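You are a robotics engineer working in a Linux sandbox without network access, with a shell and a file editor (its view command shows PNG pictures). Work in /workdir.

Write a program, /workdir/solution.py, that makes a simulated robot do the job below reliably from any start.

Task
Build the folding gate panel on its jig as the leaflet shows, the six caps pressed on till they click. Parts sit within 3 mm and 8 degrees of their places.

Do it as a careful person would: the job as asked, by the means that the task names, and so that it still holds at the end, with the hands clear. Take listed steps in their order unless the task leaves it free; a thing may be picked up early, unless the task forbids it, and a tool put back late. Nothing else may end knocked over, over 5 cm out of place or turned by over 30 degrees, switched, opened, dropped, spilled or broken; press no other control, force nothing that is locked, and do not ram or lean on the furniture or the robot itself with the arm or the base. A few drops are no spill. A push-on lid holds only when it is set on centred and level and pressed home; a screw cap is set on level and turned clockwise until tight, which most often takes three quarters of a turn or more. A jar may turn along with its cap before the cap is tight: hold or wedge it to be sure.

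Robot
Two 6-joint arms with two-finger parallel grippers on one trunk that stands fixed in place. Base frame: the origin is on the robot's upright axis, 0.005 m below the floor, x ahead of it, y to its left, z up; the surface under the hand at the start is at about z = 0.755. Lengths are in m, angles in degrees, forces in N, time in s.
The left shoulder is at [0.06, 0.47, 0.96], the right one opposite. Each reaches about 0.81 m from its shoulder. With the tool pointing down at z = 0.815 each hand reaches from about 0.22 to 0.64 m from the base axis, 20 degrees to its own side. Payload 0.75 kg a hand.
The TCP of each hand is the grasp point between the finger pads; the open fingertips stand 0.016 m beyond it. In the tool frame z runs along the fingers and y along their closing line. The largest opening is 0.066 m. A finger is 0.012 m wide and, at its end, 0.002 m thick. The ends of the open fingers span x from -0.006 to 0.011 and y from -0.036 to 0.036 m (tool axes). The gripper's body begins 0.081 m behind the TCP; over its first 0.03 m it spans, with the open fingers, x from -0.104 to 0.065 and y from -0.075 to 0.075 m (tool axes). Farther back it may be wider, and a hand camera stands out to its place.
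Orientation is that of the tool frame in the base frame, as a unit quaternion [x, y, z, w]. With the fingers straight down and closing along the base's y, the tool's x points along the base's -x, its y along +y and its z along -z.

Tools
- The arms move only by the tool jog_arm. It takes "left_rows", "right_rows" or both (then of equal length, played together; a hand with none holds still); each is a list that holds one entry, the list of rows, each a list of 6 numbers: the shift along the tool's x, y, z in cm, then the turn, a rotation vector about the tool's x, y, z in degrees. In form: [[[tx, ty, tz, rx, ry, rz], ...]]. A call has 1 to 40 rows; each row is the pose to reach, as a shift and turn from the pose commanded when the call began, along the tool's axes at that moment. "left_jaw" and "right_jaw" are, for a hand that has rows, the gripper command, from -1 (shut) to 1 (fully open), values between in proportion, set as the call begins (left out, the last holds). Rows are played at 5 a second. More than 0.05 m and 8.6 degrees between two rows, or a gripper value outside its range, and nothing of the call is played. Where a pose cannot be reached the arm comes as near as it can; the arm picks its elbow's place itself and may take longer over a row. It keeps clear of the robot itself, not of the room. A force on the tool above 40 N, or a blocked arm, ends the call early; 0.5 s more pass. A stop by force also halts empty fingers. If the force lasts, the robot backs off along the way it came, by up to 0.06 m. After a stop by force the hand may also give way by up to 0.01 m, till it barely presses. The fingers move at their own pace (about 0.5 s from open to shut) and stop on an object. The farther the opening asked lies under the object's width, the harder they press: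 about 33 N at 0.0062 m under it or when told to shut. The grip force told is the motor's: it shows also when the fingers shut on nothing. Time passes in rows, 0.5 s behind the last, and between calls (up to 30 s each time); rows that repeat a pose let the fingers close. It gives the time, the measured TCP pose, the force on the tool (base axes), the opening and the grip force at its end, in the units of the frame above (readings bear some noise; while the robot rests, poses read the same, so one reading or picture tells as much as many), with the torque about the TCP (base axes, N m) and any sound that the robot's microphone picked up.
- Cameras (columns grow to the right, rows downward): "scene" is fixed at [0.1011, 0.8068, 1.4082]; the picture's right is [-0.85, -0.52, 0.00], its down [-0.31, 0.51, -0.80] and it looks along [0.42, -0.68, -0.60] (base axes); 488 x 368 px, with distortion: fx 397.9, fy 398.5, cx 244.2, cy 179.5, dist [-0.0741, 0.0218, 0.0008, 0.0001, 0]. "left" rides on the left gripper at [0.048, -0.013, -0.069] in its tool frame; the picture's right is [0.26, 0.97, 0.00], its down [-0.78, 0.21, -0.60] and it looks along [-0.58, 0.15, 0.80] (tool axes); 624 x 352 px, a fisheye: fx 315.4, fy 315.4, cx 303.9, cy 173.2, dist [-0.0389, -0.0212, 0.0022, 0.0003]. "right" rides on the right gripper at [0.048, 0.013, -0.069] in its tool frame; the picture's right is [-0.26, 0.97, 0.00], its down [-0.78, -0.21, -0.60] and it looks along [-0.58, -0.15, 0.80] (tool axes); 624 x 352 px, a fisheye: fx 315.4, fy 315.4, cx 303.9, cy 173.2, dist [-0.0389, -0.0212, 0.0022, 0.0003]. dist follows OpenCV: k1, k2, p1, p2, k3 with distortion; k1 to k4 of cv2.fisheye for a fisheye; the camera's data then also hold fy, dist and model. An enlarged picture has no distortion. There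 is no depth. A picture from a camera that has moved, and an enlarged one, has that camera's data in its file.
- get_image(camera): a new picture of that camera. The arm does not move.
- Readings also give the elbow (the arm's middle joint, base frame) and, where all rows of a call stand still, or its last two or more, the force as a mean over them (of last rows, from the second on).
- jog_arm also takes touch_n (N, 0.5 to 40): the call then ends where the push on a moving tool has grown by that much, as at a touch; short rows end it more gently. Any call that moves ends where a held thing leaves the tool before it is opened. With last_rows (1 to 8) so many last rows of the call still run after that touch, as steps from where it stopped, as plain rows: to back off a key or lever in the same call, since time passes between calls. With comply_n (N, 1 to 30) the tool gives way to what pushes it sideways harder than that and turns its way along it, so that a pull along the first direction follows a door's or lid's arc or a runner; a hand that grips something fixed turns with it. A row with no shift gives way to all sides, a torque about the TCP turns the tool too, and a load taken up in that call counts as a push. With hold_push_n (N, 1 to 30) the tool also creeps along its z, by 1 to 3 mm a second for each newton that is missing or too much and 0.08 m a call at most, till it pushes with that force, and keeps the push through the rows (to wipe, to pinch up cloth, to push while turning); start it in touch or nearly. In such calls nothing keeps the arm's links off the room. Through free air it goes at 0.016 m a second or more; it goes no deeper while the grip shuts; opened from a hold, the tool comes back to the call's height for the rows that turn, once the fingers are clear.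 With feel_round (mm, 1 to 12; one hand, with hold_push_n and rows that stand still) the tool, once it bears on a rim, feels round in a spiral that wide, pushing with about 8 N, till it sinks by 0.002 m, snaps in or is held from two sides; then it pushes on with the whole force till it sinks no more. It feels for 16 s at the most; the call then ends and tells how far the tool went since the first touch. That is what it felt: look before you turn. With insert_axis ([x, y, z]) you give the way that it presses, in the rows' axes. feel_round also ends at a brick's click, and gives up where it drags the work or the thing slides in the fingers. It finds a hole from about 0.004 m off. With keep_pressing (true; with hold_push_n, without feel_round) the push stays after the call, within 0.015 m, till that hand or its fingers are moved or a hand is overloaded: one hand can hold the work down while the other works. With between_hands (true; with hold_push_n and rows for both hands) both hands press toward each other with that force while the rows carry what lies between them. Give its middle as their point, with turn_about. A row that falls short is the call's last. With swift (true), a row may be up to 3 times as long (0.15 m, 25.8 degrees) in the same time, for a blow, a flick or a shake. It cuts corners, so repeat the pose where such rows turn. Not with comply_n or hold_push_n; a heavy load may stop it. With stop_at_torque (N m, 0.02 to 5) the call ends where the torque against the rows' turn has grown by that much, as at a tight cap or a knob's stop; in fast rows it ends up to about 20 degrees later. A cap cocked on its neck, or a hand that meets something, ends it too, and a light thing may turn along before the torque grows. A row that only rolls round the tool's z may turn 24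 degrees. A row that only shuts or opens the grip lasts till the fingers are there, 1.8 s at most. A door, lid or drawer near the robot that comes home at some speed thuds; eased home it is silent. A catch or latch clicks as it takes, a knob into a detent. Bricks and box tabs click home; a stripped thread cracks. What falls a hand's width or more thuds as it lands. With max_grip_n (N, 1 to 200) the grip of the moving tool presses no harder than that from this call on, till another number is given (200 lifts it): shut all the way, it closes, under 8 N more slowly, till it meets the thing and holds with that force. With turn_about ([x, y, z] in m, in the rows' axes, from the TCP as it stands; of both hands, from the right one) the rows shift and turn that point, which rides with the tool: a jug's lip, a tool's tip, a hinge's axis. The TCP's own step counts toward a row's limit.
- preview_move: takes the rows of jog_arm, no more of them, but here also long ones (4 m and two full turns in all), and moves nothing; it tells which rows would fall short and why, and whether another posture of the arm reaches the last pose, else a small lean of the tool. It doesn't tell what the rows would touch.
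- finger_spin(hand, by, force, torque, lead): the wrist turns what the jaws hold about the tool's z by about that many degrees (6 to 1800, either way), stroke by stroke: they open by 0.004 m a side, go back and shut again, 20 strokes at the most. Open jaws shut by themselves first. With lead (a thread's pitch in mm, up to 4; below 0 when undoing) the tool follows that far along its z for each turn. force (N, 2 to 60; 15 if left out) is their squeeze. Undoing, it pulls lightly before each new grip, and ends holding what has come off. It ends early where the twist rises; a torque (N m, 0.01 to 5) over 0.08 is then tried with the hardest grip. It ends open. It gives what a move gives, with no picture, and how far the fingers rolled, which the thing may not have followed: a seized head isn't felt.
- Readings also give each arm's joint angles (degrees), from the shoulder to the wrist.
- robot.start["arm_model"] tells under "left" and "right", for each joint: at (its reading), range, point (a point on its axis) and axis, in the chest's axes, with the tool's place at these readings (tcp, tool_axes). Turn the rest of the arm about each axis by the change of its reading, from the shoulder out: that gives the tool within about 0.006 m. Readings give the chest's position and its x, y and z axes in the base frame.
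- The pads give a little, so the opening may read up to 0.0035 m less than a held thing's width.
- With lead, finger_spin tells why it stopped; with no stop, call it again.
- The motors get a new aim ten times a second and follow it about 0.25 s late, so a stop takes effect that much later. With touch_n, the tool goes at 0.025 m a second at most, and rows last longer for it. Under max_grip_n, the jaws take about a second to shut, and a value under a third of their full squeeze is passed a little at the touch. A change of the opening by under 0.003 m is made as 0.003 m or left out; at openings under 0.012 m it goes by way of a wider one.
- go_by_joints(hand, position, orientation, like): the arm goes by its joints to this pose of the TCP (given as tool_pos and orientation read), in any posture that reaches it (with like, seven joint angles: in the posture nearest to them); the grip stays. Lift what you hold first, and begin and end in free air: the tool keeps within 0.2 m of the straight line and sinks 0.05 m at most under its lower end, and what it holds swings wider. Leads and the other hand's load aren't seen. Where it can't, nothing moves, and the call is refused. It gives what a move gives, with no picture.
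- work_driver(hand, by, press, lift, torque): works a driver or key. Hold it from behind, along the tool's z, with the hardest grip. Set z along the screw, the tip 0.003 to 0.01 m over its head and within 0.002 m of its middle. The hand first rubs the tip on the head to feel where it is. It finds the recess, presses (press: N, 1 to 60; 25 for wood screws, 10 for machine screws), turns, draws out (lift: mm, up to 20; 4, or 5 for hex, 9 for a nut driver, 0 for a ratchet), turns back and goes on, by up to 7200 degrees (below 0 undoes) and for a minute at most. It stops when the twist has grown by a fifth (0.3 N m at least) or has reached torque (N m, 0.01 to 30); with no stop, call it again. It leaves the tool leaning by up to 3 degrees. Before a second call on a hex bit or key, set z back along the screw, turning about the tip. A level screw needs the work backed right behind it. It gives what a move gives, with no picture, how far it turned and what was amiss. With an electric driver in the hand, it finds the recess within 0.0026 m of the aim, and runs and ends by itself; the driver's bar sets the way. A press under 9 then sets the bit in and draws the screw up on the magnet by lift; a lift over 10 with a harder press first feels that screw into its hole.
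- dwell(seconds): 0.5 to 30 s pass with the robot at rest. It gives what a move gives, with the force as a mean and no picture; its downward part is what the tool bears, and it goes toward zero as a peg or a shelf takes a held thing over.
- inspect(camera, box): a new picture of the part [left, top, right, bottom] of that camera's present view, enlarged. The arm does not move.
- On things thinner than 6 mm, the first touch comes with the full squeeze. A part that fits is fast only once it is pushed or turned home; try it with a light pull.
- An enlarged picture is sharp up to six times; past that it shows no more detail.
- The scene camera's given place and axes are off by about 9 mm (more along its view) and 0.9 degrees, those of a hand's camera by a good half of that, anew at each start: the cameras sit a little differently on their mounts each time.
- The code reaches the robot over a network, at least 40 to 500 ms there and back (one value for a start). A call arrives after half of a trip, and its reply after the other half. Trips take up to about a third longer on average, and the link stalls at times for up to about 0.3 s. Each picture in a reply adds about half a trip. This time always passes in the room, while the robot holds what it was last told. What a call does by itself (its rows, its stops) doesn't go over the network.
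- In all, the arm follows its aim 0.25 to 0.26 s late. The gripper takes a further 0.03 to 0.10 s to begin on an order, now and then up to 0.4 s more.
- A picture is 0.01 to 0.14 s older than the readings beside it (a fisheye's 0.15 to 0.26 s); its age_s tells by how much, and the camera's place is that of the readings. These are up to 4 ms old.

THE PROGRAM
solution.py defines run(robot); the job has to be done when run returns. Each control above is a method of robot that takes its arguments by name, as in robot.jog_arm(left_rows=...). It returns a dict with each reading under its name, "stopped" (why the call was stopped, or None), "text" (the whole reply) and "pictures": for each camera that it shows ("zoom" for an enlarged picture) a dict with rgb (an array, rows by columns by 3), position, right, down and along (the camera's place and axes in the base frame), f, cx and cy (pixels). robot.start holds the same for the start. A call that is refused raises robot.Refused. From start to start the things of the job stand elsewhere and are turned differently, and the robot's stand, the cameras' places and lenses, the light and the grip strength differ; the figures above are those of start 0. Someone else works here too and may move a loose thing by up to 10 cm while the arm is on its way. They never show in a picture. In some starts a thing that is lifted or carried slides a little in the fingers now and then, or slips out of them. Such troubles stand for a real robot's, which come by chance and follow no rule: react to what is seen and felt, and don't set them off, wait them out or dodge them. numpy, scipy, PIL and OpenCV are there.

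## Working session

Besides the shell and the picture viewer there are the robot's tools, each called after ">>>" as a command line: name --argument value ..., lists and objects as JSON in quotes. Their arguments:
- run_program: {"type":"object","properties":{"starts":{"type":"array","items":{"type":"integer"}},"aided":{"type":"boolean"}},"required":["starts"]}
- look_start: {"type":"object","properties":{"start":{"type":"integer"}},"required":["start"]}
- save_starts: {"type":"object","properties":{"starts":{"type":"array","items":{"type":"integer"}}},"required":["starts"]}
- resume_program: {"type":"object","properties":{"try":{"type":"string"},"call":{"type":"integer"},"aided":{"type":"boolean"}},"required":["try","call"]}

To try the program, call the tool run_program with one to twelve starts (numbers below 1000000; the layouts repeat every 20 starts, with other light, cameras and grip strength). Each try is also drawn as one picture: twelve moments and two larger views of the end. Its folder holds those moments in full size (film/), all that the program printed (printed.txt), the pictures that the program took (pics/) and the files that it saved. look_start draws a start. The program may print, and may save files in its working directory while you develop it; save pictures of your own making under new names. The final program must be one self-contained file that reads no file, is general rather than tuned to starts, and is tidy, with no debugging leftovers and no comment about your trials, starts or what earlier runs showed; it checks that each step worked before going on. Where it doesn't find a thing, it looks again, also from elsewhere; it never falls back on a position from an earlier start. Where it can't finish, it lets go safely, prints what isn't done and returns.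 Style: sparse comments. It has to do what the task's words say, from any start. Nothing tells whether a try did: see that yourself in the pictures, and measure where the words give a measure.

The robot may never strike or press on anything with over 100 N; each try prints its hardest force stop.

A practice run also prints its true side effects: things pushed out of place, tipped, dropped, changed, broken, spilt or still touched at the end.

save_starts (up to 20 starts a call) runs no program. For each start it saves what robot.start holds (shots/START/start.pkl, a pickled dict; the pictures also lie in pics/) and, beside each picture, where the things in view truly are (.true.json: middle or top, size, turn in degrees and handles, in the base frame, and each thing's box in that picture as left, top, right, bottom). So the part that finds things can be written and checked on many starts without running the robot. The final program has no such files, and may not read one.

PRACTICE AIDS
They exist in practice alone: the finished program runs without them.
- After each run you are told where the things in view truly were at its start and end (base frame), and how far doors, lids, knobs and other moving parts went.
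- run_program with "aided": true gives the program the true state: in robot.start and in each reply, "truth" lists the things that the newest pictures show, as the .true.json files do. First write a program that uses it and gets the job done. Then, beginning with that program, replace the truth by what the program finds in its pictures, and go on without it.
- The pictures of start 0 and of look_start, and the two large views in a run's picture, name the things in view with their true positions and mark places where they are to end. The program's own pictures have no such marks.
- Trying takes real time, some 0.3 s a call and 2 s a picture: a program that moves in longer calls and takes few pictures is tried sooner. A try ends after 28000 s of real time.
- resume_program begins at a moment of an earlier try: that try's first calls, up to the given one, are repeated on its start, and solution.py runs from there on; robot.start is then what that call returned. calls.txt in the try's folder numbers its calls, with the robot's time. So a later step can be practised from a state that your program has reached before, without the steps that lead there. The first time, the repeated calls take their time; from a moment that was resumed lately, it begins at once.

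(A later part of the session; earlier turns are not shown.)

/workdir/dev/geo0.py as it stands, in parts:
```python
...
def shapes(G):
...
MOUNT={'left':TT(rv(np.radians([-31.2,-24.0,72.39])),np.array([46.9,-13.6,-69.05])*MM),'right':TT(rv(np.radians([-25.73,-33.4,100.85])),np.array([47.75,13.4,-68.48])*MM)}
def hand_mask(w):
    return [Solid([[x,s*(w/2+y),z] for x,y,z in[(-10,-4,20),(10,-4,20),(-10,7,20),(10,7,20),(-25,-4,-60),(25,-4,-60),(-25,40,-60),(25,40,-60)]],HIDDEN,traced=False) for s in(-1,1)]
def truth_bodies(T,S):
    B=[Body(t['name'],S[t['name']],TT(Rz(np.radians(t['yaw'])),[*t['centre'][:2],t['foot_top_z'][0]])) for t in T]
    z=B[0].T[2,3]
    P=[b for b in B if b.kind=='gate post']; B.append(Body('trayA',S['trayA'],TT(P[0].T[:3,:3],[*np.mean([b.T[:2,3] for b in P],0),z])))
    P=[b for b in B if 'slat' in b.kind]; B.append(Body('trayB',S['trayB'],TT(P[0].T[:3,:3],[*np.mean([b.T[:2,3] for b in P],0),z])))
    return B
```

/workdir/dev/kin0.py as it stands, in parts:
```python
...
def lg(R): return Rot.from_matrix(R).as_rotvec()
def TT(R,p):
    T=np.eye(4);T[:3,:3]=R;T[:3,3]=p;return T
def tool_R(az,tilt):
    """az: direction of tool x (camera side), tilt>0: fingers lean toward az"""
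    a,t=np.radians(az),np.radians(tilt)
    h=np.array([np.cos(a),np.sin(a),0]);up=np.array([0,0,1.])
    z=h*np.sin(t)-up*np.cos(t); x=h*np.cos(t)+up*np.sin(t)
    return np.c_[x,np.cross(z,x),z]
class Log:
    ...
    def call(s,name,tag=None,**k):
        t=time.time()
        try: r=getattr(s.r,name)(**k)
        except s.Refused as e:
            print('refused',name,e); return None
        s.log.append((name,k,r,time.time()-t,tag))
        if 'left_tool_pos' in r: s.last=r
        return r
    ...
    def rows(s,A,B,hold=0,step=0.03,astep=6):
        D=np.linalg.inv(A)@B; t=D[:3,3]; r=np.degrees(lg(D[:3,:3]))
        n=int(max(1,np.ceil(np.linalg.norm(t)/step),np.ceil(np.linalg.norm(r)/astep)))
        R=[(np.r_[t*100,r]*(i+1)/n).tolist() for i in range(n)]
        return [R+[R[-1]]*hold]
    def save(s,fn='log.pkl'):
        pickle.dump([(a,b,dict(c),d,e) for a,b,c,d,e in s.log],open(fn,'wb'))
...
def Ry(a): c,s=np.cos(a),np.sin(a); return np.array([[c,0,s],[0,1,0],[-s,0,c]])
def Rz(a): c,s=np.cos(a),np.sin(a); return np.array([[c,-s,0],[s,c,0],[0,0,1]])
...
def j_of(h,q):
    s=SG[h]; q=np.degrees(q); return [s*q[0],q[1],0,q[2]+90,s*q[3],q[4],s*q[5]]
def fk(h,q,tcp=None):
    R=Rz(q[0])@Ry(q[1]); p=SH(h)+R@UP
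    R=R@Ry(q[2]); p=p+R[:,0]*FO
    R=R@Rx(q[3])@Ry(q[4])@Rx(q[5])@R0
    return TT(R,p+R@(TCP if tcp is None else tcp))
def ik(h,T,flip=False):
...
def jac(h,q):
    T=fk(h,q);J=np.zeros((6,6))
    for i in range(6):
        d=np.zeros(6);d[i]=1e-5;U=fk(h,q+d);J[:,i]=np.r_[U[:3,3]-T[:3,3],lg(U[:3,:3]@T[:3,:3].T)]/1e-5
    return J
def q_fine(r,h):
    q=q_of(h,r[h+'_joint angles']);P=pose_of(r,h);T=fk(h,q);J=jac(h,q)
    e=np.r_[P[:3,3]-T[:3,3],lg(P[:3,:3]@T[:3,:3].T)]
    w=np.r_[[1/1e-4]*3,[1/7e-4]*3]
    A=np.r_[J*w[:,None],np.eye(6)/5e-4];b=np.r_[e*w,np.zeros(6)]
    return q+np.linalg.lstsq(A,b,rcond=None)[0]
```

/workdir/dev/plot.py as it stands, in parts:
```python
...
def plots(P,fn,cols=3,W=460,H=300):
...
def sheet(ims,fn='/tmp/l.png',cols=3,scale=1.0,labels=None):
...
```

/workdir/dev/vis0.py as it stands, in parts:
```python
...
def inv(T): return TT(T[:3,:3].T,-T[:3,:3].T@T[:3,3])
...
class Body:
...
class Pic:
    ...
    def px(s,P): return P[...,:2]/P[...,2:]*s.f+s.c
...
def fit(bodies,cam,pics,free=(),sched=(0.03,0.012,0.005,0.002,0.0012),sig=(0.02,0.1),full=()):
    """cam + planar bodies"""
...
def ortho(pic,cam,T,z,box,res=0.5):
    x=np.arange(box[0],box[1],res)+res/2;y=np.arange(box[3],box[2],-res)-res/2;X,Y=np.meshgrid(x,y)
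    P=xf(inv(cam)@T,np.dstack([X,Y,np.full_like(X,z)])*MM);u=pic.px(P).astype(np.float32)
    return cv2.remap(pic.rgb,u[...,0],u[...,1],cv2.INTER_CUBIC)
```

```bash
cd /workdir
cat > solution.py <<'E'
import sys; sys.path.insert(0,'/workdir/dev')
from kin0 import *
import cv2
np.set_printoptions(precision=2,suppress=True,linewidth=200)
def run(robot):
    L=Log(robot)
    h='left'; off=np.radians([2.7,-1.12,1.08,-7.32,-0.22,0.6])+np.radians([0,1.2,.6,0,.3,0])
    sc=robot.start['pictures']['scene']
    def go(T):
        q=ik(h,T)-off; return L.go(h,fk(h,q),like=j_of(h,q))
    def shot(p,r):
        P=np.c_[sc['right'],sc['down'],sc['along']].T@(p-sc['position']);u=P[:2]/P[2]*sc['f']+[sc['cx'],sc['cy']]
        L.call('inspect',camera='scene',box=[int(v) for v in(u[0]-r*1.31,u[1]-r,u[0]+r*1.31,u[1]+r)],tag='side')
    p=np.array([0.48,0.25,0.95]); v=p+[0,0,.03]-sc['position'];v/=np.linalg.norm(v)
    z=np.array([0,0,-1.]);z-=v*(v@z);z/=np.linalg.norm(z)
    for R in (np.c_[np.cross(-v,z),-v,z],np.c_[-v,np.cross(z,-v),z]):
        go(TT(R,p));shot(p-z*.07,70);shot(p-z*.02,32)
    for hh,p,az in(('left',[0.62,0.5,0.88],-15),('right',[0.62,-0.45,0.88],15)):
        L.go(hh,TT(tool_R(az,35),p))
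        for j in [1,.4,-.3]:
            r=L.call('jog_arm',**{hh+'_rows':[[[0]*6]*2],hh+'_jaw':j})
            for b in [[0,0,624,352],[128,0,480,346]]: L.call('inspect',camera=hh,box=b,tag=(hh,j))
    L.save()
E
```

```text
(no output)
```

>>> run_program --starts '[19]' --aided true

```text
start 19: the program ran to its end; ended at 21 s after 26 calls; force stops 0; side effects: none; picture: runs/007_start19/film.png
truly, at the start (base frame, m): gate jig middle [0.453, 0.021, 0.754], turned -85.0 degrees; gate post middle [0.414, 0.303, 0.77], turned -74.0 degrees; gate post middle [0.401, 0.349, 0.77], turned -74.0 degrees; gate post middle [0.388, 0.396, 0.77], turned -74.0 degrees; riveted slat middle [0.454, -0.229, 0.77], turned -85.0 degrees; plain slat middle [0.451, -0.188, 0.767], turned -85.0 degrees; riveted slat middle [0.461, -0.31, 0.77], turned -85.0 degrees; plain slat middle [0.458, -0.27, 0.767], turned -85.0 degrees; brass spacer middle [0.343, 0.221, 0.766], turned -74.0 degrees; brass spacer middle [0.401, 0.237, 0.766], turned -74.0 degrees; brass spacer middle [0.459, 0.254, 0.766], turned -74.0 degrees; brass spacer middle [0.516, 0.27, 0.766], turned -74.0 degrees; press cap middle [0.518, -0.37, 0.762], turned -85.0 degrees; press cap middle [0.323, -0.323, 0.751], turned 24.0 degrees; press cap middle [0.445, -0.368, 0.762], turned 5.0 degrees; press cap middle [0.487, -0.364, 0.762], turned 5.0 degrees
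truly, at the end (base frame, m): gate jig middle [0.453, 0.021, 0.754], turned -85.0 degrees; gate post middle [0.414, 0.303, 0.77], turned -74.0 degrees; gate post middle [0.401, 0.349, 0.77], turned -74.0 degrees; gate post middle [0.388, 0.396, 0.77], turned -74.0 degrees; riveted slat middle [0.454, -0.229, 0.77], turned -85.0 degrees; plain slat middle [0.451, -0.188, 0.767], turned -85.0 degrees; riveted slat middle [0.461, -0.31, 0.77], turned -85.0 degrees; plain slat middle [0.458, -0.27, 0.767], turned -85.0 degrees; brass spacer middle [0.343, 0.221, 0.766], turned -74.0 degrees; brass spacer middle [0.401, 0.237, 0.766], turned -74.0 degrees; brass spacer middle [0.459, 0.254, 0.766], turned -74.0 degrees; brass spacer middle [0.516, 0.27, 0.766], turned -74.0 degrees; press cap middle [0.518, -0.37, 0.762], turned -85.0 degrees; press cap middle [0.323, -0.323, 0.751], turned 24.0 degrees; press cap middle [0.445, -0.368, 0.762], turned 5.0 degrees; press cap middle [0.487, -0.364, 0.762], turned 5.0 degrees
```

```bash
cd /workdir; cat > /tmp/a.py <<'E'
import sys; sys.path.insert(0,'dev')
from geo0 import *; from plot import *
L=pickle.load(open('runs/007_start19/log.pkl','rb'))
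off=np.radians([2.7,-1.12,1.08,-7.32,-0.22,0.6])
ims=[]
for i,l in enumerate(L):
    if l[0]=='go_by_joints': r=l[2]
    if l[4]=='side':
        T=fk('left',q_fine(r,'left')+off);pic=Pic(l[2]['pictures']['zoom'])
        M=np.c_[[1,0,0],[0,0,-1],[0,1,0]] if i<4 else np.c_[[0,1,0],[0,0,-1],[-1,0,0]]
        big=len(ims)%2==0
        box,res=([-140,120,-40,180],.4) if big else ([-65,65,-35,75],.2)
        im=ortho(pic,pic.T,T@TT(M,[0,0,0]),0,box,res); im=(255*(im/255.)**.55).astype(np.uint8)
        for x in range(-200,201,20 if big else 10):
            for y in range(-200,201,20 if big else 10): cv2.circle(im,(int((x-box[0])/res),int((box[3]-y)/res)),1 if x or y else 3,(255,0,0),-1)
        ims.append(im)
sheet(ims,cols=2)
E
python3 /tmp/a.py
```

```text
(no output)
```

View /tmp/l.png

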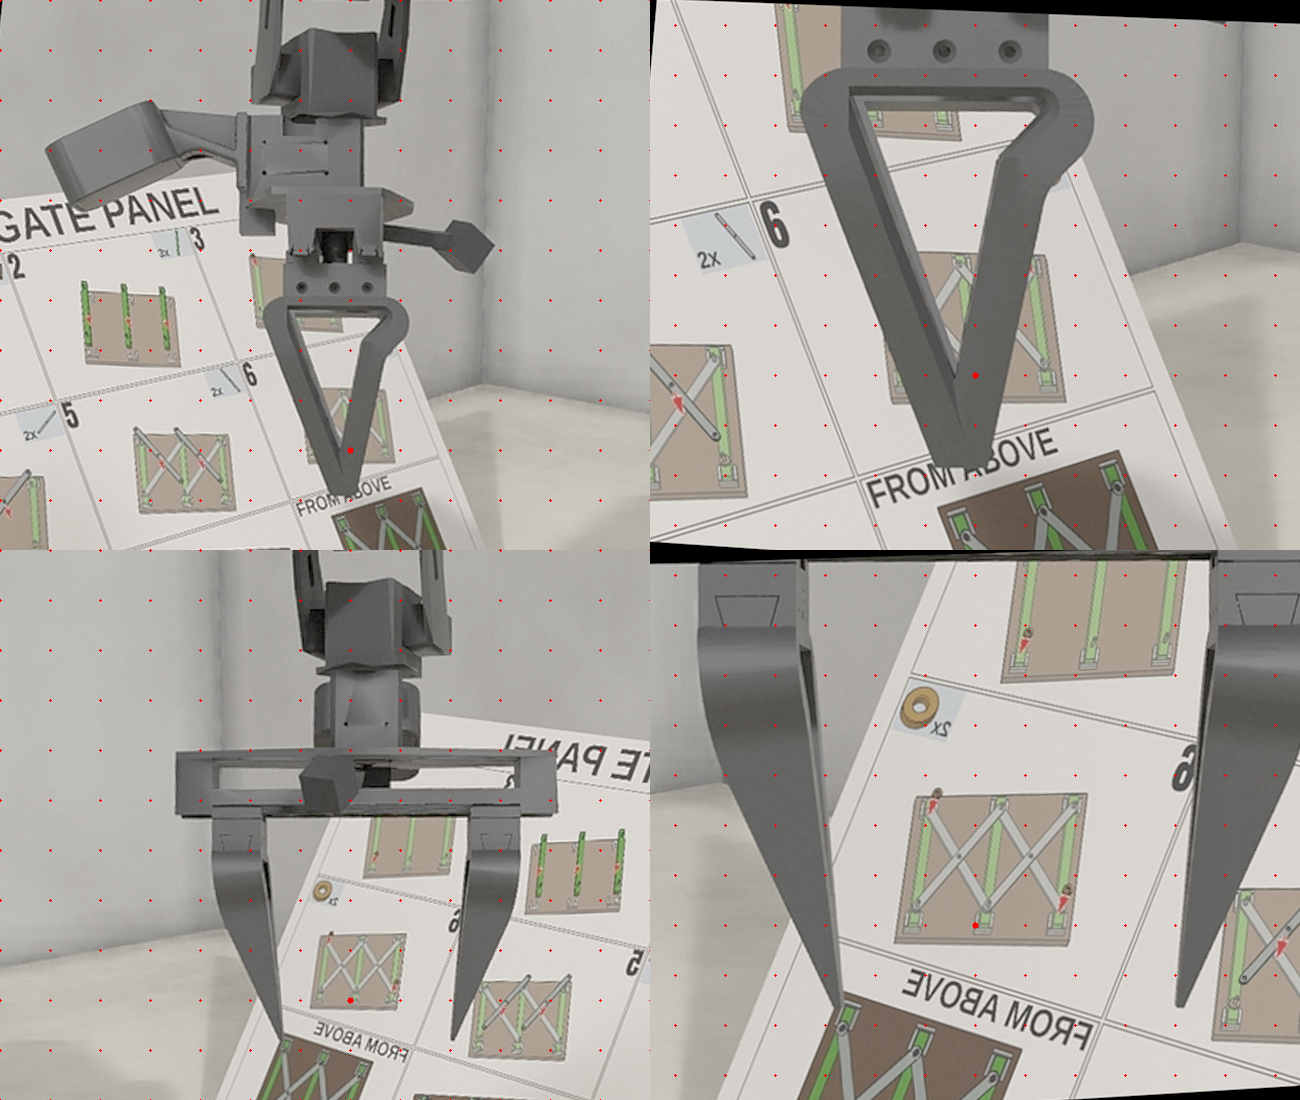

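```bash
cd /workdir
cat > /tmp/a.py <<'E'
import sys; sys.path.insert(0,'dev')
from kin0 import *; from plot import *
np.set_printoptions(precision=2,suppress=True,linewidth=200)
L=pickle.load(open('runs/004_start19/log.pkl','rb'))[2:]
h='left'
C=np.array([l[4] for l in L]);Q=np.array([q_fine(l[2],'left') for l in L])
tau=np.array([jac(h,q).T@np.r_[l[2]['left_wrist_force'],l[2]['left_ft_torque']] for q,l in zip(Q,L)])
P=[];n=np.arange(len(C))
for j in range(6): P.append((f'joint {j} q-c (blue), tau scaled (red) {tau[:,j].min():.2f} {tau[:,j].max():.2f}',[(n,np.degrees(Q-C)[:,j]),(n,np.degrees(tau[:,j]/[1500,265,227,100,100,100][j]))]))
E=np.array([np.r_[(fk(h,q)[:3,3]-fk(h,c)[:3,3])*1e3,np.degrees(lg(fk(h,q)[:3,:3]@fk(h,c)[:3,:3].T))] for q,c in zip(Q,C)])
plots(P,'/tmp/l.png',cols=2,W=800,H=280)
E
python3 /tmp/a.py
```

```text
(no output)
```

View /tmp/l.png

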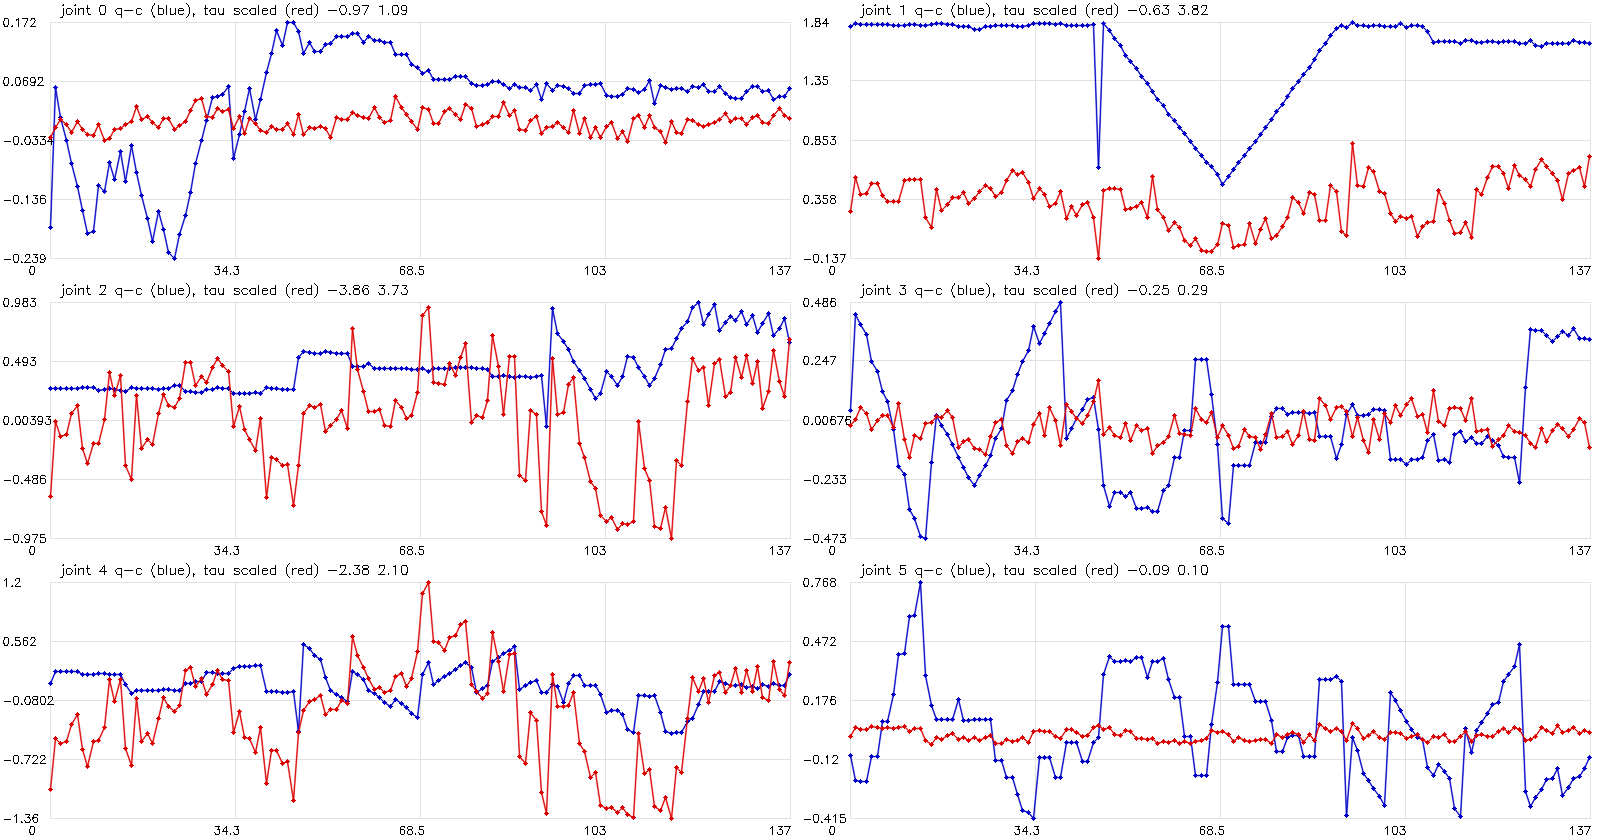

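```bash
cd /workdir; cat > solution.py <<'E'
import sys; sys.path.insert(0,'/workdir/dev')
from kin0 import *
np.set_printoptions(precision=2,suppress=True,linewidth=200)
def run(robot):
    L=Log(robot)
    J=robot.start['truth'][0]; RJ=Rz(np.radians(J['yaw'])); cj=np.array(J['centre'])
    A={'left':TT(tool_R(-5,30),cj+RJ@[-.11,.085,.07]),'right':TT(tool_R(0,25),cj+RJ@[.2,-.06,.07])}
    for h in A: L.go(h,A[h],tag=dict(A))
    def step(f,tag,pic=False):
        B={h:f(h,A[h]) for h in A}
        L.call('jog_arm',**{h+'_rows':L.rows(A[h],B[h]) for h in A},tag=(tag,B)); A.update(B)
        if pic: L.call('inspect',camera='left',box=[60,0,548,352])
    def joint(j,d):
        def f(h,T):
            c=ik(h,T);c2=c.copy();c2[j]+=np.radians(d)
            return TT(T[:3,:3],T[:3,3]+fk(h,c2,np.zeros(3))[:3,3]-fk(h,c,np.zeros(3))[:3,3])
        return f
    for j,s in((0,.12),(1,.5),(2,.3)):
        for d in [-3]+[1]*7+[-1]*7+[3]: step(joint(j,d*s),j,True)
    for d in [.3,.3,.3,.3,.7,-.7,1,-1,1.3,-1.3,1.6,-1.6,2,-2,2.5,-2.5,3,-3,5,-5]:
        step(lambda h,T:T@TT(Rz(np.radians(d)),[0,0,0]),5)
    L.save()
E
```

```text
(no output)
```

>>> run_program --starts '[19,10]' --aided true

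```text
start 19: the program ran to its end; ended at 83 s after 118 calls; force stops 0; side effects: none; picture: runs/008_start19/film.png
truly, at the start (base frame, m): gate jig middle [0.453, 0.021, 0.754], turned -85.0 degrees; gate post middle [0.414, 0.303, 0.77], turned -74.0 degrees; gate post middle [0.401, 0.349, 0.77], turned -74.0 degrees; gate post middle [0.388, 0.396, 0.77], turned -74.0 degrees; riveted slat middle [0.454, -0.229, 0.77], turned -85.0 degrees; plain slat middle [0.451, -0.188, 0.767], turned -85.0 degrees; riveted slat middle [0.461, -0.31, 0.77], turned -85.0 degrees; plain slat middle [0.458, -0.27, 0.767], turned -85.0 degrees; brass spacer middle [0.343, 0.221, 0.766], turned -74.0 degrees; brass spacer middle [0.401, 0.237, 0.766], turned -74.0 degrees; brass spacer middle [0.459, 0.254, 0.766], turned -74.0 degrees; brass spacer middle [0.516, 0.27, 0.766], turned -74.0 degrees; press cap middle [0.518, -0.37, 0.762], turned -85.0 degrees; press cap middle [0.323, -0.323, 0.751], turned 24.0 degrees; press cap middle [0.445, -0.368, 0.762], turned 5.0 degrees; press cap middle [0.487, -0.364, 0.762], turned 5.0 degrees
truly, at the end (base frame, m): gate jig middle [0.453, 0.021, 0.754], turned -85.0 degrees; gate post middle [0.414, 0.303, 0.77], turned -74.0 degrees; gate post middle [0.401, 0.349, 0.77], turned -74.0 degrees; gate post middle [0.388, 0.396, 0.77], turned -74.0 degrees; riveted slat middle [0.454, -0.229, 0.77], turned -85.0 degrees; plain slat middle [0.451, -0.188, 0.767], turned -85.0 degrees; riveted slat middle [0.461, -0.31, 0.77], turned -85.0 degrees; plain slat middle [0.458, -0.27, 0.767], turned -85.0 degrees; brass spacer middle [0.343, 0.221, 0.766], turned -74.0 degrees; brass spacer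 middle [0.401, 0.237, 0.766], turned -74.0 degrees; brass spacer middle [0.459, 0.254, 0.766], turned -74.0 degrees; brass spacer middle [0.516, 0.27, 0.766], turned -74.0 degrees; press cap middle [0.518, -0.37, 0.762], turned -85.0 degrees; press cap middle [0.323, -0.323, 0.751], turned 24.0 degrees; press cap middle [0.445, -0.368, 0.762], turned 5.0 degrees; press cap middle [0.487, -0.364, 0.762], turned 5.0 degrees

start 10: the program ran to its end; ended at 88 s after 118 calls; force stops 0; side effects: none; picture: runs/008_start10/film.png
truly, at the start (base frame, m): gate jig middle [0.44, 0.024, 0.753], turned -86.0 degrees; gate post middle [0.413, 0.343, 0.769], turned -105.0 degrees; gate post middle [0.426, 0.389, 0.769], turned -105.0 degrees; gate post middle [0.438, 0.435, 0.769], turned -105.0 degrees; riveted slat middle [0.438, -0.225, 0.768], turned -86.0 degrees; plain slat middle [0.435, -0.185, 0.765], turned -86.0 degrees; riveted slat middle [0.444, -0.307, 0.768], turned -86.0 degrees; plain slat middle [0.441, -0.266, 0.765], turned -86.0 degrees; brass spacer middle [0.311, 0.308, 0.764], turned -105.0 degrees; brass spacer middle [0.369, 0.292, 0.764], turned -105.0 degrees; brass spacer middle [0.427, 0.277, 0.764], turned -105.0 degrees; brass spacer middle [0.485, 0.261, 0.764], turned -105.0 degrees; press cap middle [0.305, -0.3, 0.749], turned 97.0 degrees; press cap middle [0.385, -0.368, 0.76], turned 4.0 degrees; press cap middle [0.502, -0.378, 0.76], turned -147.0 degrees; press cap middle [0.435, -0.367, 0.76], turned 32.0 degrees
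truly, at the end (base frame, m): gate jig middle [0.44, 0.024, 0.753], turned -86.0 degrees; gate post middle [0.413, 0.343, 0.769], turned -105.0 degrees; gate post middle [0.426, 0.389, 0.769], turned -105.0 degrees; gate post middle [0.438, 0.435, 0.769], turned -105.0 degrees; riveted slat middle [0.438, -0.225, 0.768], turned -86.0 degrees; plain slat middle [0.435, -0.185, 0.765], turned -86.0 degrees; riveted slat middle [0.444, -0.307, 0.768], turned -86.0 degrees; plain slat middle [0.441, -0.266, 0.765], turned -86.0 degrees; brass spacer middle [0.311, 0.308, 0.764], turned -105.0 degrees; brass spacer middle [0.369, 0.292, 0.764], turned -105.0 degrees; brass spacer middle [0.427, 0.277, 0.764], turned -105.0 degrees; brass spacer middle [0.485, 0.261, 0.764], turned -105.0 degrees; press cap middle [0.305, -0.3, 0.749], turned 97.0 degrees; press cap middle [0.385, -0.368, 0.76], turned 4.0 degrees; press cap middle [0.502, -0.378, 0.76], turned -147.0 degrees; press cap middle [0.435, -0.367, 0.76], turned 32.0 degrees
```

```bash
cd /workdir; cat > /tmp/a.py <<'E'
import sys; sys.path.insert(0,'dev')
from geo0 import *; from plot import *
np.set_printoptions(precision=2,suppress=True,linewidth=200)
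G=pickle.load(open('/tmp/bundle.pkl','rb'))[0];S=shapes(G)
P=[]
for run,off in(('008_start19',[2.7,-1.12,1.08,-7.32,-0.22,0.6]),('008_start10',[0.53,0.96,-1.19,-0.09,1.81,4.7])):
  L=pickle.load(open(f'runs/{run}/log.pkl','rb'));B=truth_bodies(L[0][2]['truth'],S)
  rows=[]
  for i,l in enumerate(L):
    if l[0]!='jog_arm': continue
    d=dict(j=l[4][0])
    for h in SG: d[h]=(ik(h,l[4][1][h]),q_fine(l[2],h))
    if d['j']<5:
        pic=Pic(L[i+1][2]['pictures']['zoom']);cam=fk('left',d['left'][1]+np.radians(off))@TT(np.eye(3),[.0025,.004,.004])@MOUNT['left']
        cam,res=fit(B+[Body('hand',hand_mask(66),cam@inv(MOUNT['left']))],cam,[pic],sched=(.008,.003,.002,.0012),free=[] if rows else range(1,len(B)))
        d['true']=ik('left',cam@inv(MOUNT['left']))-np.radians(off)
    rows.append(d)
  for j in range(3):
    R=[d for d in rows if d['j']==j];g=lambda h,k:np.degrees([d[h][k][j]-R[0][h][0][j] for d in R])
    t=np.degrees([d['true'][j] for d in R]);t+=g('left',1).mean()-t.mean()
    P.append((f'{run} j{j} L blue R red Ltrue green',[(g('left',0),g('left',1)),(g('right',0),g('right',1)),(g('left',0),t)]))
  R=[d for d in rows if d['j']<5]
  E=np.array([fk('left',d['true']+np.radians(off))[:3,3]-fk('left',d['left'][1]+np.radians(off))[:3,3] for d in R])*1e3@Rz(R[0]['left'][1][0]);E-=E.mean(0)
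  P.append(('true-read radial,lateral,z',[(np.arange(len(E)),E[:,k]) for k in range(3)]))
  for h in SG:
    print(h,np.degrees(rows[0][h][0]),np.degrees([d[h][1][5]-d[h][0][5] for d in rows if d['j']==5]))
    D=np.degrees([d[h][1]-d[h][0] for d in rows if d['j']<5]);print(D.min(0),D.max(0))
plots(P,'/tmp/l.png',cols=4,W=440,H=330)
E
python3 /tmp/a.py
```

```text
left [-41.61  39.11  -7.27  29.64  37.08 122.82] [ 0.13  0.21 -0.09 -0.05 -0.57  0.24 -0.57  0.12 -0.26  0.04 -0.37 -0.07  0.02  0.14 -0.1   0.22 -0.45  0.44 -0.17  0.74]
[-0.24  0.22 -0.04 -0.53 -0.41  0.05] [0.29 2.06 1.06 0.   0.31 0.75]
right [  46.74   23.39   20.17  -33.95   33.45 -106.75] [-0.72 -0.42 -0.53 -0.43  0.14  0.18 -0.45  0.14 -0.24  0.18 -0.52  0.66 -0.23  0.75  0.07  0.34 -0.43  0.07 -0.32  0.47]
[-0.27  0.2  -0.29 -0.05 -0.11 -0.53] [0.31 1.86 0.65 0.54 0.5  0.25]
left [-42.33  37.68  -4.29  31.01  36.05 120.64] [-0.19 -0.18 -0.27 -0.5   0.   -0.51 -0.29  0.34  0.    0.61 -0.27  0.54 -0.8  -0.2   0.2   0.02  0.11 -0.   -0.71  0.21]
[-0.26  0.19 -0.23 -0.38 -0.38 -0.54] [0.24 2.12 0.92 0.15 0.41 0.17]
right [  48.94   22.4    22.22  -35.29   33.47 -103.31] [-0.01 -0.28 -0.38 -0.44  0.24  0.44  0.05  0.05 -0.46  0.83  0.35  0.13 -0.37  0.63  0.03  0.54 -0.15  0.92  0.06  0.64]
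[-0.33  0.04 -0.   -0.58 -0.66 -0.26] [0.34 1.7  1.06 0.15 0.17 0.65]
```

View /tmp/l.png

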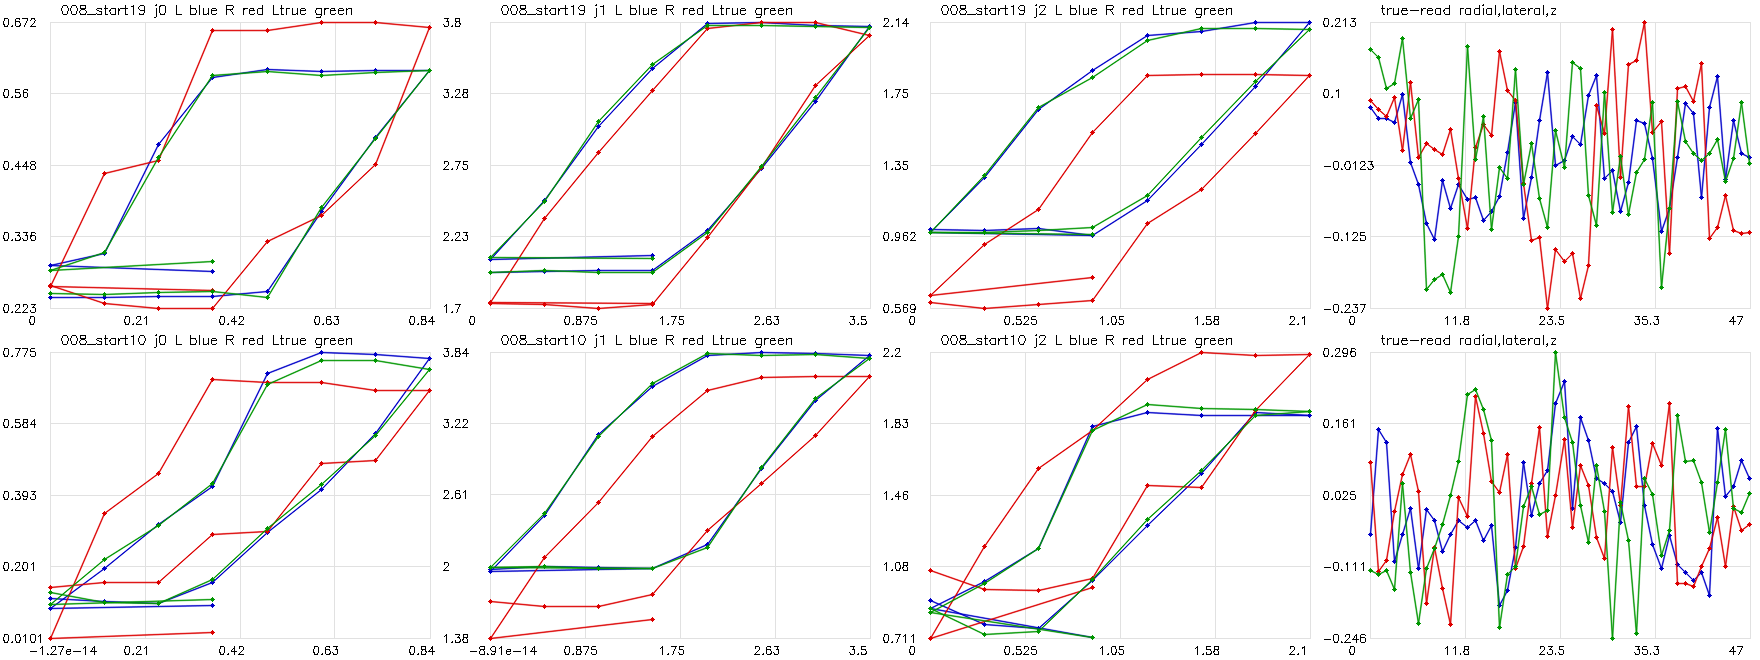

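```bash
cd /workdir
cat > /tmp/a.py <<'E'
import sys; sys.path.insert(0,'dev')
from kin0 import *; from plot import *
np.set_printoptions(precision=2,suppress=True,linewidth=200)
h='left';P=[]
def ana(Ts,Qs,name):
    A=[];B=[]
    for T,q in zip(Ts,Qs):
        c=q.copy()
        for _ in range(3): c[:3]+=np.linalg.solve(jac(h,c)[:3,:3],T[:3,3]-fk(h,c)[:3,3])
        A.append(np.degrees(lg(T[:3,:3]@Ts[0][:3,:3].T)));B.append(np.degrees(lg(fk(h,c)[:3,:3]@Ts[0][:3,:3].T)))
    A,B=np.array(A),np.array(B);n=np.arange(len(A))
    for k in range(3): P.append((name+' '+'xyz'[k],[(n,A[:,k]),(n,B[:,k])]))
L=pickle.load(open('runs/004_start19/log.pkl','rb'))[2:]
ana([fk(h,l[4]) for l in L],[q_fine(l[2],h) for l in L],'e2')
L=[l for l in pickle.load(open('runs/008_start19/log.pkl','rb')) if l[0]=='jog_arm']
ana([l[4][1][h] for l in L],[q_fine(l[2],h) for l in L],'e3')
plots(P,'/tmp/l.png',cols=3,W=640,H=380)
E
python3 /tmp/a.py
```

```text
(no output)
```

View /tmp/l.png

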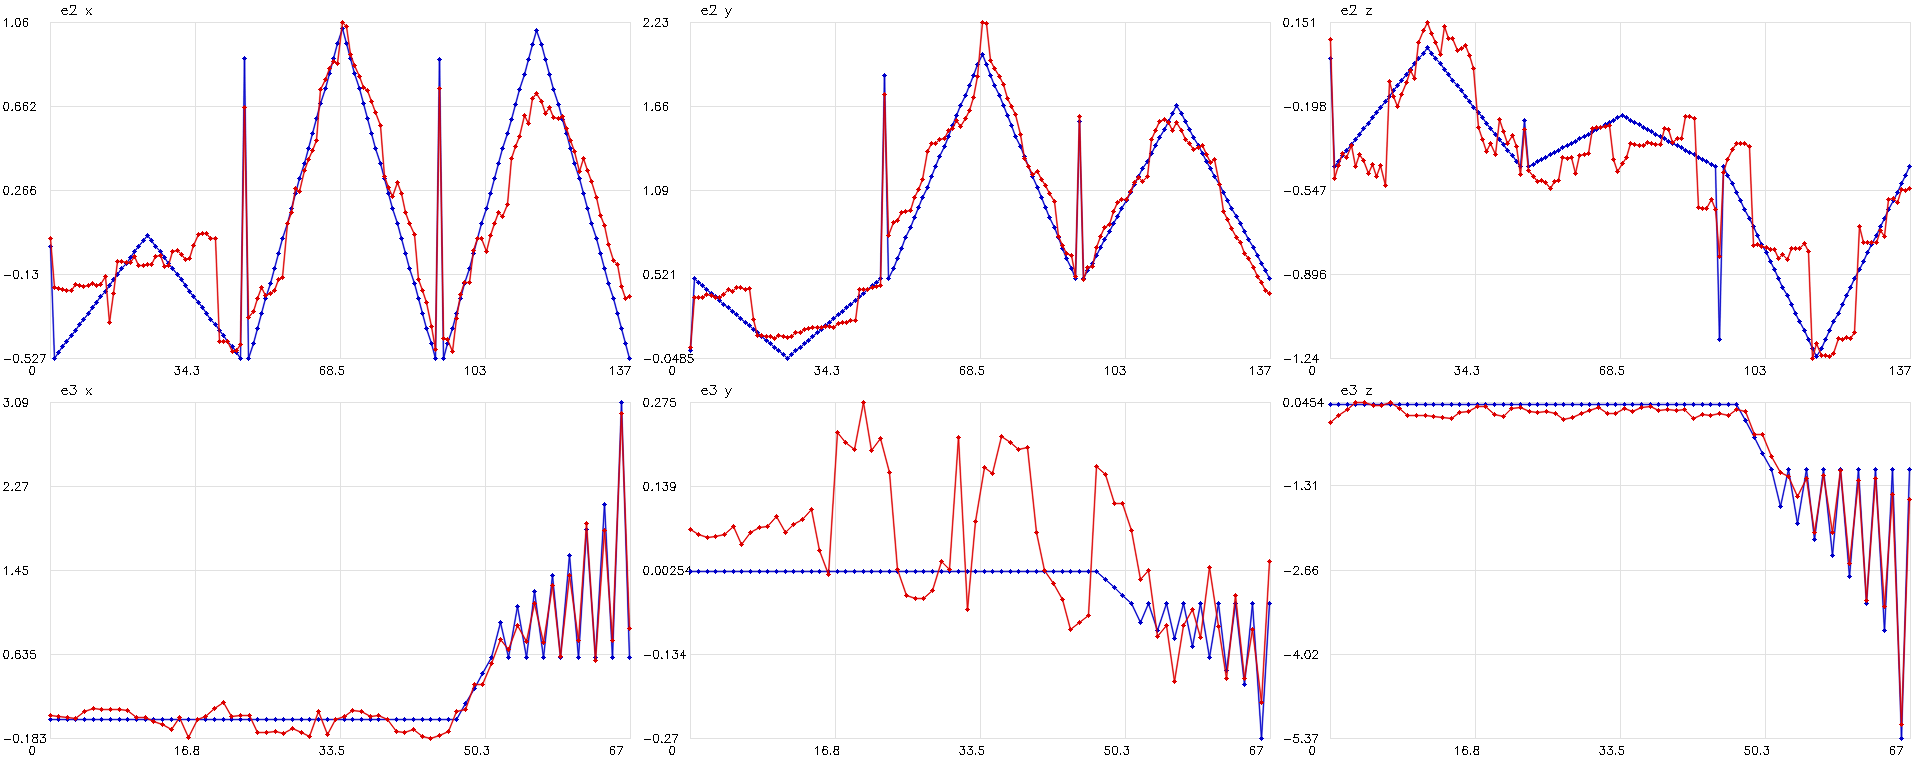

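```bash
cd /workdir; cat > /tmp/a.py <<'E'
import sys; sys.path.insert(0,'dev')
from kin0 import *; from plot import *
np.set_printoptions(precision=2,suppress=True,linewidth=200)
h='left';P=[]
L=pickle.load(open('runs/004_start19/log.pkl','rb'))[2:]
c0=L[1][4]
for i in list(range(0,46,1))+list(range(92,116,2)):
    l=L[i];print(i,np.degrees(l[4]-c0)[[0,2,3,5]],np.degrees(q_fine(l[2],h)-c0),np.array(l[2]['left_wrist_force'])@Rz(c0[0]))
E
python3 /tmp/a.py
```

```text
0 [0.8 0.  0.8 0. ] [ 0.62  1.81  0.26  0.84  0.1  -0.1 ] [12.72 -0.52 -4.  ]
1 [0. 0. 0. 0.] [ 0.06  1.83  0.27  0.44  0.23 -0.23] [ 5.66 -0.03 -6.  ]
2 [0.04 0.   0.04 0.  ] [ 0.05  1.83  0.27  0.43  0.23 -0.23] [ 6.1   0.67 -4.8 ]
3 [0.08 0.   0.08 0.  ] [ 0.05  1.83  0.27  0.43  0.23 -0.23] [ 5.88  0.18 -4.8 ]
4 [0.12 0.   0.12 0.  ] [ 0.05  1.82  0.27  0.36  0.23 -0.11] [ 4.23 -0.55 -5.2 ]
5 [0.16 0.   0.16 0.  ] [ 0.05  1.82  0.27  0.36  0.23 -0.11] [ 3.19  0.26 -5.  ]
6 [0.2 0.  0.2 0. ] [0.04 1.82 0.27 0.32 0.2  0.07] [ 7.71 -0.16 -4.6 ]
7 [0.24 0.   0.24 0.  ] [0.04 1.82 0.27 0.32 0.2  0.07] [ 9.11 -0.48 -4.5 ]
8 [0.28 0.   0.28 0.  ] [0.09 1.81 0.28 0.25 0.2  0.21] [ 6.63 -0.76 -4.  ]
9 [0.32 0.   0.32 0.  ] [0.21 1.81 0.25 0.14 0.21 0.4 ] [ 6.58  0.16 -4.  ]
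10 [0.36 0.   0.36 0.  ] [0.24 1.81 0.26 0.15 0.21 0.41] [ 5.55 -1.23 -5.3 ]
11 [0.4 0.  0.4 0. ] [0.33 1.82 0.26 0.04 0.2  0.6 ] [-0.4  -1.47 -4.5 ]
12 [0.44 0.   0.44 0.  ] [0.34 1.82 0.26 0.05 0.2  0.6 ] [ 2.53 -0.5  -4.9 ]
13 [0.48 0.   0.48 0.  ] [0.43 1.82 0.25 0.01 0.2  0.77] [ 0.12 -0.57 -4.5 ]
14 [0.52 0.   0.52 0.  ] [0.41 1.82 0.24 0.05 0.09 0.3 ] [ 8.21  0.04 -2.7 ]
15 [0.56 0.   0.56 0.  ] [ 0.52  1.82  0.27  0.39 -0.    0.15] [ 8.79  0.45 -2.5 ]
16 [0.6 0.  0.6 0. ] [0.51 1.83 0.27 0.63 0.02 0.08] [ 1.46  1.37 -4.3 ]
17 [0.64 0.   0.64 0.  ] [0.51 1.83 0.27 0.63 0.02 0.08] [ 6.38  0.52 -3.4 ]
18 [0.68 0.   0.68 0.  ] [0.51 1.82 0.27 0.63 0.02 0.08] [ 5.75  0.75 -3.7 ]
19 [0.72 0.   0.72 0.  ] [0.51 1.82 0.27 0.63 0.02 0.08] [ 7.08  0.36 -4.4 ]
20 [0.76 0.   0.76 0.  ] [0.6  1.81 0.26 0.62 0.02 0.18] [ 2.89 -0.3  -4.  ]
21 [0.8 0.  0.8 0. ] [0.61 1.81 0.26 0.61 0.03 0.07] [ 0.93  0.33 -4.  ]
22 [0.84 0.   0.84 0.  ] [0.61 1.81 0.26 0.61 0.03 0.07] [ 1.35  0.31 -3.4 ]
23 [0.88 0.   0.88 0.  ] [0.64 1.78 0.29 0.62 0.03 0.08] [ 2.04 -0.56 -3.8 ]
24 [0.84 0.   0.84 0.  ] [0.64 1.78 0.29 0.62 0.03 0.08] [ 1.62 -0.26 -4.3 ]
25 [0.8 0.  0.8 0. ] [0.64 1.81 0.24 0.62 0.1  0.08] [-2.55 -0.07 -4.1 ]
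26 [0.76 0.   0.76 0.  ] [0.64 1.81 0.24 0.62 0.1  0.08] [-2.81  0.79 -3.9 ]
27 [0.72 0.   0.72 0.  ] [ 0.64  1.81  0.23  0.65  0.12 -0.12] [-0.66  1.72 -3.7 ]
28 [0.68 0.   0.68 0.  ] [ 0.64  1.81  0.23  0.65  0.12 -0.12] [-1.43  1.81 -3.8 ]
29 [0.64 0.   0.64 0.  ] [ 0.64  1.81  0.26  0.73  0.22 -0.21] [ 0.51  0.48 -5.  ]
30 [0.6 0.  0.6 0. ] [ 0.64  1.81  0.26  0.73  0.22 -0.21] [-0.56  0.3  -5.6 ]
31 [0.56 0.   0.56 0.  ] [ 0.6   1.81  0.27  0.75  0.21 -0.3 ] [-2.02  0.98 -5.  ]
32 [0.52 0.   0.52 0.  ] [ 0.57  1.81  0.27  0.76  0.21 -0.38] [-0.96  0.88 -5.3 ]
33 [0.48 0.   0.48 0.  ] [ 0.54  1.82  0.27  0.77  0.21 -0.39] [-1.17  0.95 -4.6 ]
34 [0.44 0.   0.44 0.  ] [ 0.37  1.83  0.22  0.83  0.27 -0.42] [ 4.45 -0.2  -4.3 ]
35 [0.4 0.  0.4 0. ] [ 0.38  1.83  0.23  0.72  0.28 -0.11] [ 2.92  0.69 -4.6 ]
36 [0.36 0.   0.36 0.  ] [ 0.38  1.83  0.23  0.72  0.28 -0.11] [ 5.22 -0.58 -4.6 ]
37 [0.32 0.   0.32 0.  ] [ 0.38  1.83  0.23  0.72  0.28 -0.11] [ 5.4   0.69 -3.7 ]
38 [0.28 0.   0.28 0.  ] [ 0.28  1.82  0.23  0.73  0.29 -0.21] [ 7.01  0.29 -4.2 ]
39 [0.24 0.   0.24 0.  ] [ 0.28  1.83  0.23  0.73  0.29 -0.21] [ 4.16 -0.48 -4.7 ]
40 [0.2 0.  0.2 0. ] [ 0.28  1.81  0.27  0.13  0.02 -0.04] [12.23 -0.29 -3.3 ]
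41 [0.16 0.   0.16 0.  ] [ 0.28  1.81  0.27  0.13  0.01 -0.04] [ 7.92  0.05 -3.7 ]
42 [0.12 0.   0.12 0.  ] [ 0.28  1.81  0.27  0.13  0.01 -0.04] [ 7.35 -0.22 -3.1 ]
43 [0.08 0.   0.08 0.  ] [ 0.21  1.82  0.26  0.13 -0.   -0.13] [ 9.12 -0.2  -4.2 ]
44 [0.04 0.   0.04 0.  ] [ 0.21  1.82  0.26  0.13 -0.   -0.13] [ 9.21  0.29 -4.3 ]
45 [0. 0. 0. 0.] [ 0.17  1.82  0.26  0.1   0.01 -0.03] [13.01 -0.24 -3.9 ]
92 [0.  1.6 0.  0.8] [0.07 1.8  1.55 0.03 0.   0.4 ] [13.52  0.24 -3.1 ]
94 [0.   0.08 0.   0.04] [ 0.06  1.82  0.8   0.02  0.06 -0.04] [ 4.74  0.07 -4.3 ]
96 [0.   0.24 0.   0.12] [ 0.06  1.8   0.83  0.03  0.1  -0.11] [ 1.82 -0.76 -6.2 ]
98 [0.  0.4 0.  0.2] [ 0.05  1.81  0.81  0.05  0.18 -0.11] [ 7.62 -0.65 -4.8 ]
100 [0.   0.56 0.   0.28] [ 0.06  1.81  0.82 -0.15  0.08  0.49] [10.23 -0.8  -3.8 ]
102 [0.   0.72 0.   0.36] [ 0.06  1.83  0.95 -0.15 -0.02  0.49] [14.48 -0.64 -4.  ]
104 [0.   0.88 0.   0.44] [ 0.04  1.81  1.25 -0.16 -0.2   0.47] [14.52  0.63 -4.2 ]
106 [0.   1.04 0.   0.52] [ 0.05  1.81  1.4  -0.15 -0.24  0.5 ] [14.5  -0.22 -3.4 ]
108 [0.  1.2 0.  0.6] [ 0.05  1.67  1.72 -0.05 -0.44  0.4 ] [14.18  1.14 -4.3 ]
110 [0.   1.36 0.   0.68] [ 0.06  1.68  1.73 -0.16 -0.03  0.5 ] [ 9.13  0.08 -4.8 ]
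112 [0.   1.52 0.   0.76] [ 0.03  1.68  1.87 -0.05 -0.03  0.39] [14.08  0.08 -2.9 ]
114 [0.   1.68 0.   0.84] [ 0.06  1.69  2.27 -0.08 -0.42  0.87] [12.56 -1.08 -3.7 ]
```

```bash
cd /workdir; cat > solution.py <<'E'
import sys; sys.path.insert(0,'/workdir/dev')
from kin0 import *
np.set_printoptions(precision=2,suppress=True,linewidth=200)
def run(robot):
    L=Log(robot)
    A={'left':TT(tool_R(-5,30),[.5,.15,.85]),'right':TT(tool_R(10,30),[.5,-.15,.85])}
    for h in A: L.go(h,A[h],tag=dict(A))
    def step(f,tag,hold=0):
        B={h:f[h](h,A[h]) for h in A}
        L.call('jog_arm',**{h+'_rows':L.rows(A[h],B[h],hold) for h in A},tag=(tag,B)); A.update(B)
    def joint(j,d):
        def f(h,T):
            c=ik(h,T);c[j]+=np.radians(d); return fk(h,c)
        return f
    for d in [.1]*16+[-.1]*16+[2,-2,3,-3]: step({'left':joint(5,d),'right':joint(4,d)},0)
    for d in [2,-2,3,-3]: step({'left':joint(5,d),'right':joint(4,d)},0,3)
    for d in [.1]*16+[-.1]*16: step({'left':joint(3,d),'right':lambda h,T:T@TT(Ry(np.radians(d)),[0,0,0])},1)
    L.save()
E
```

```text
(no output)
```

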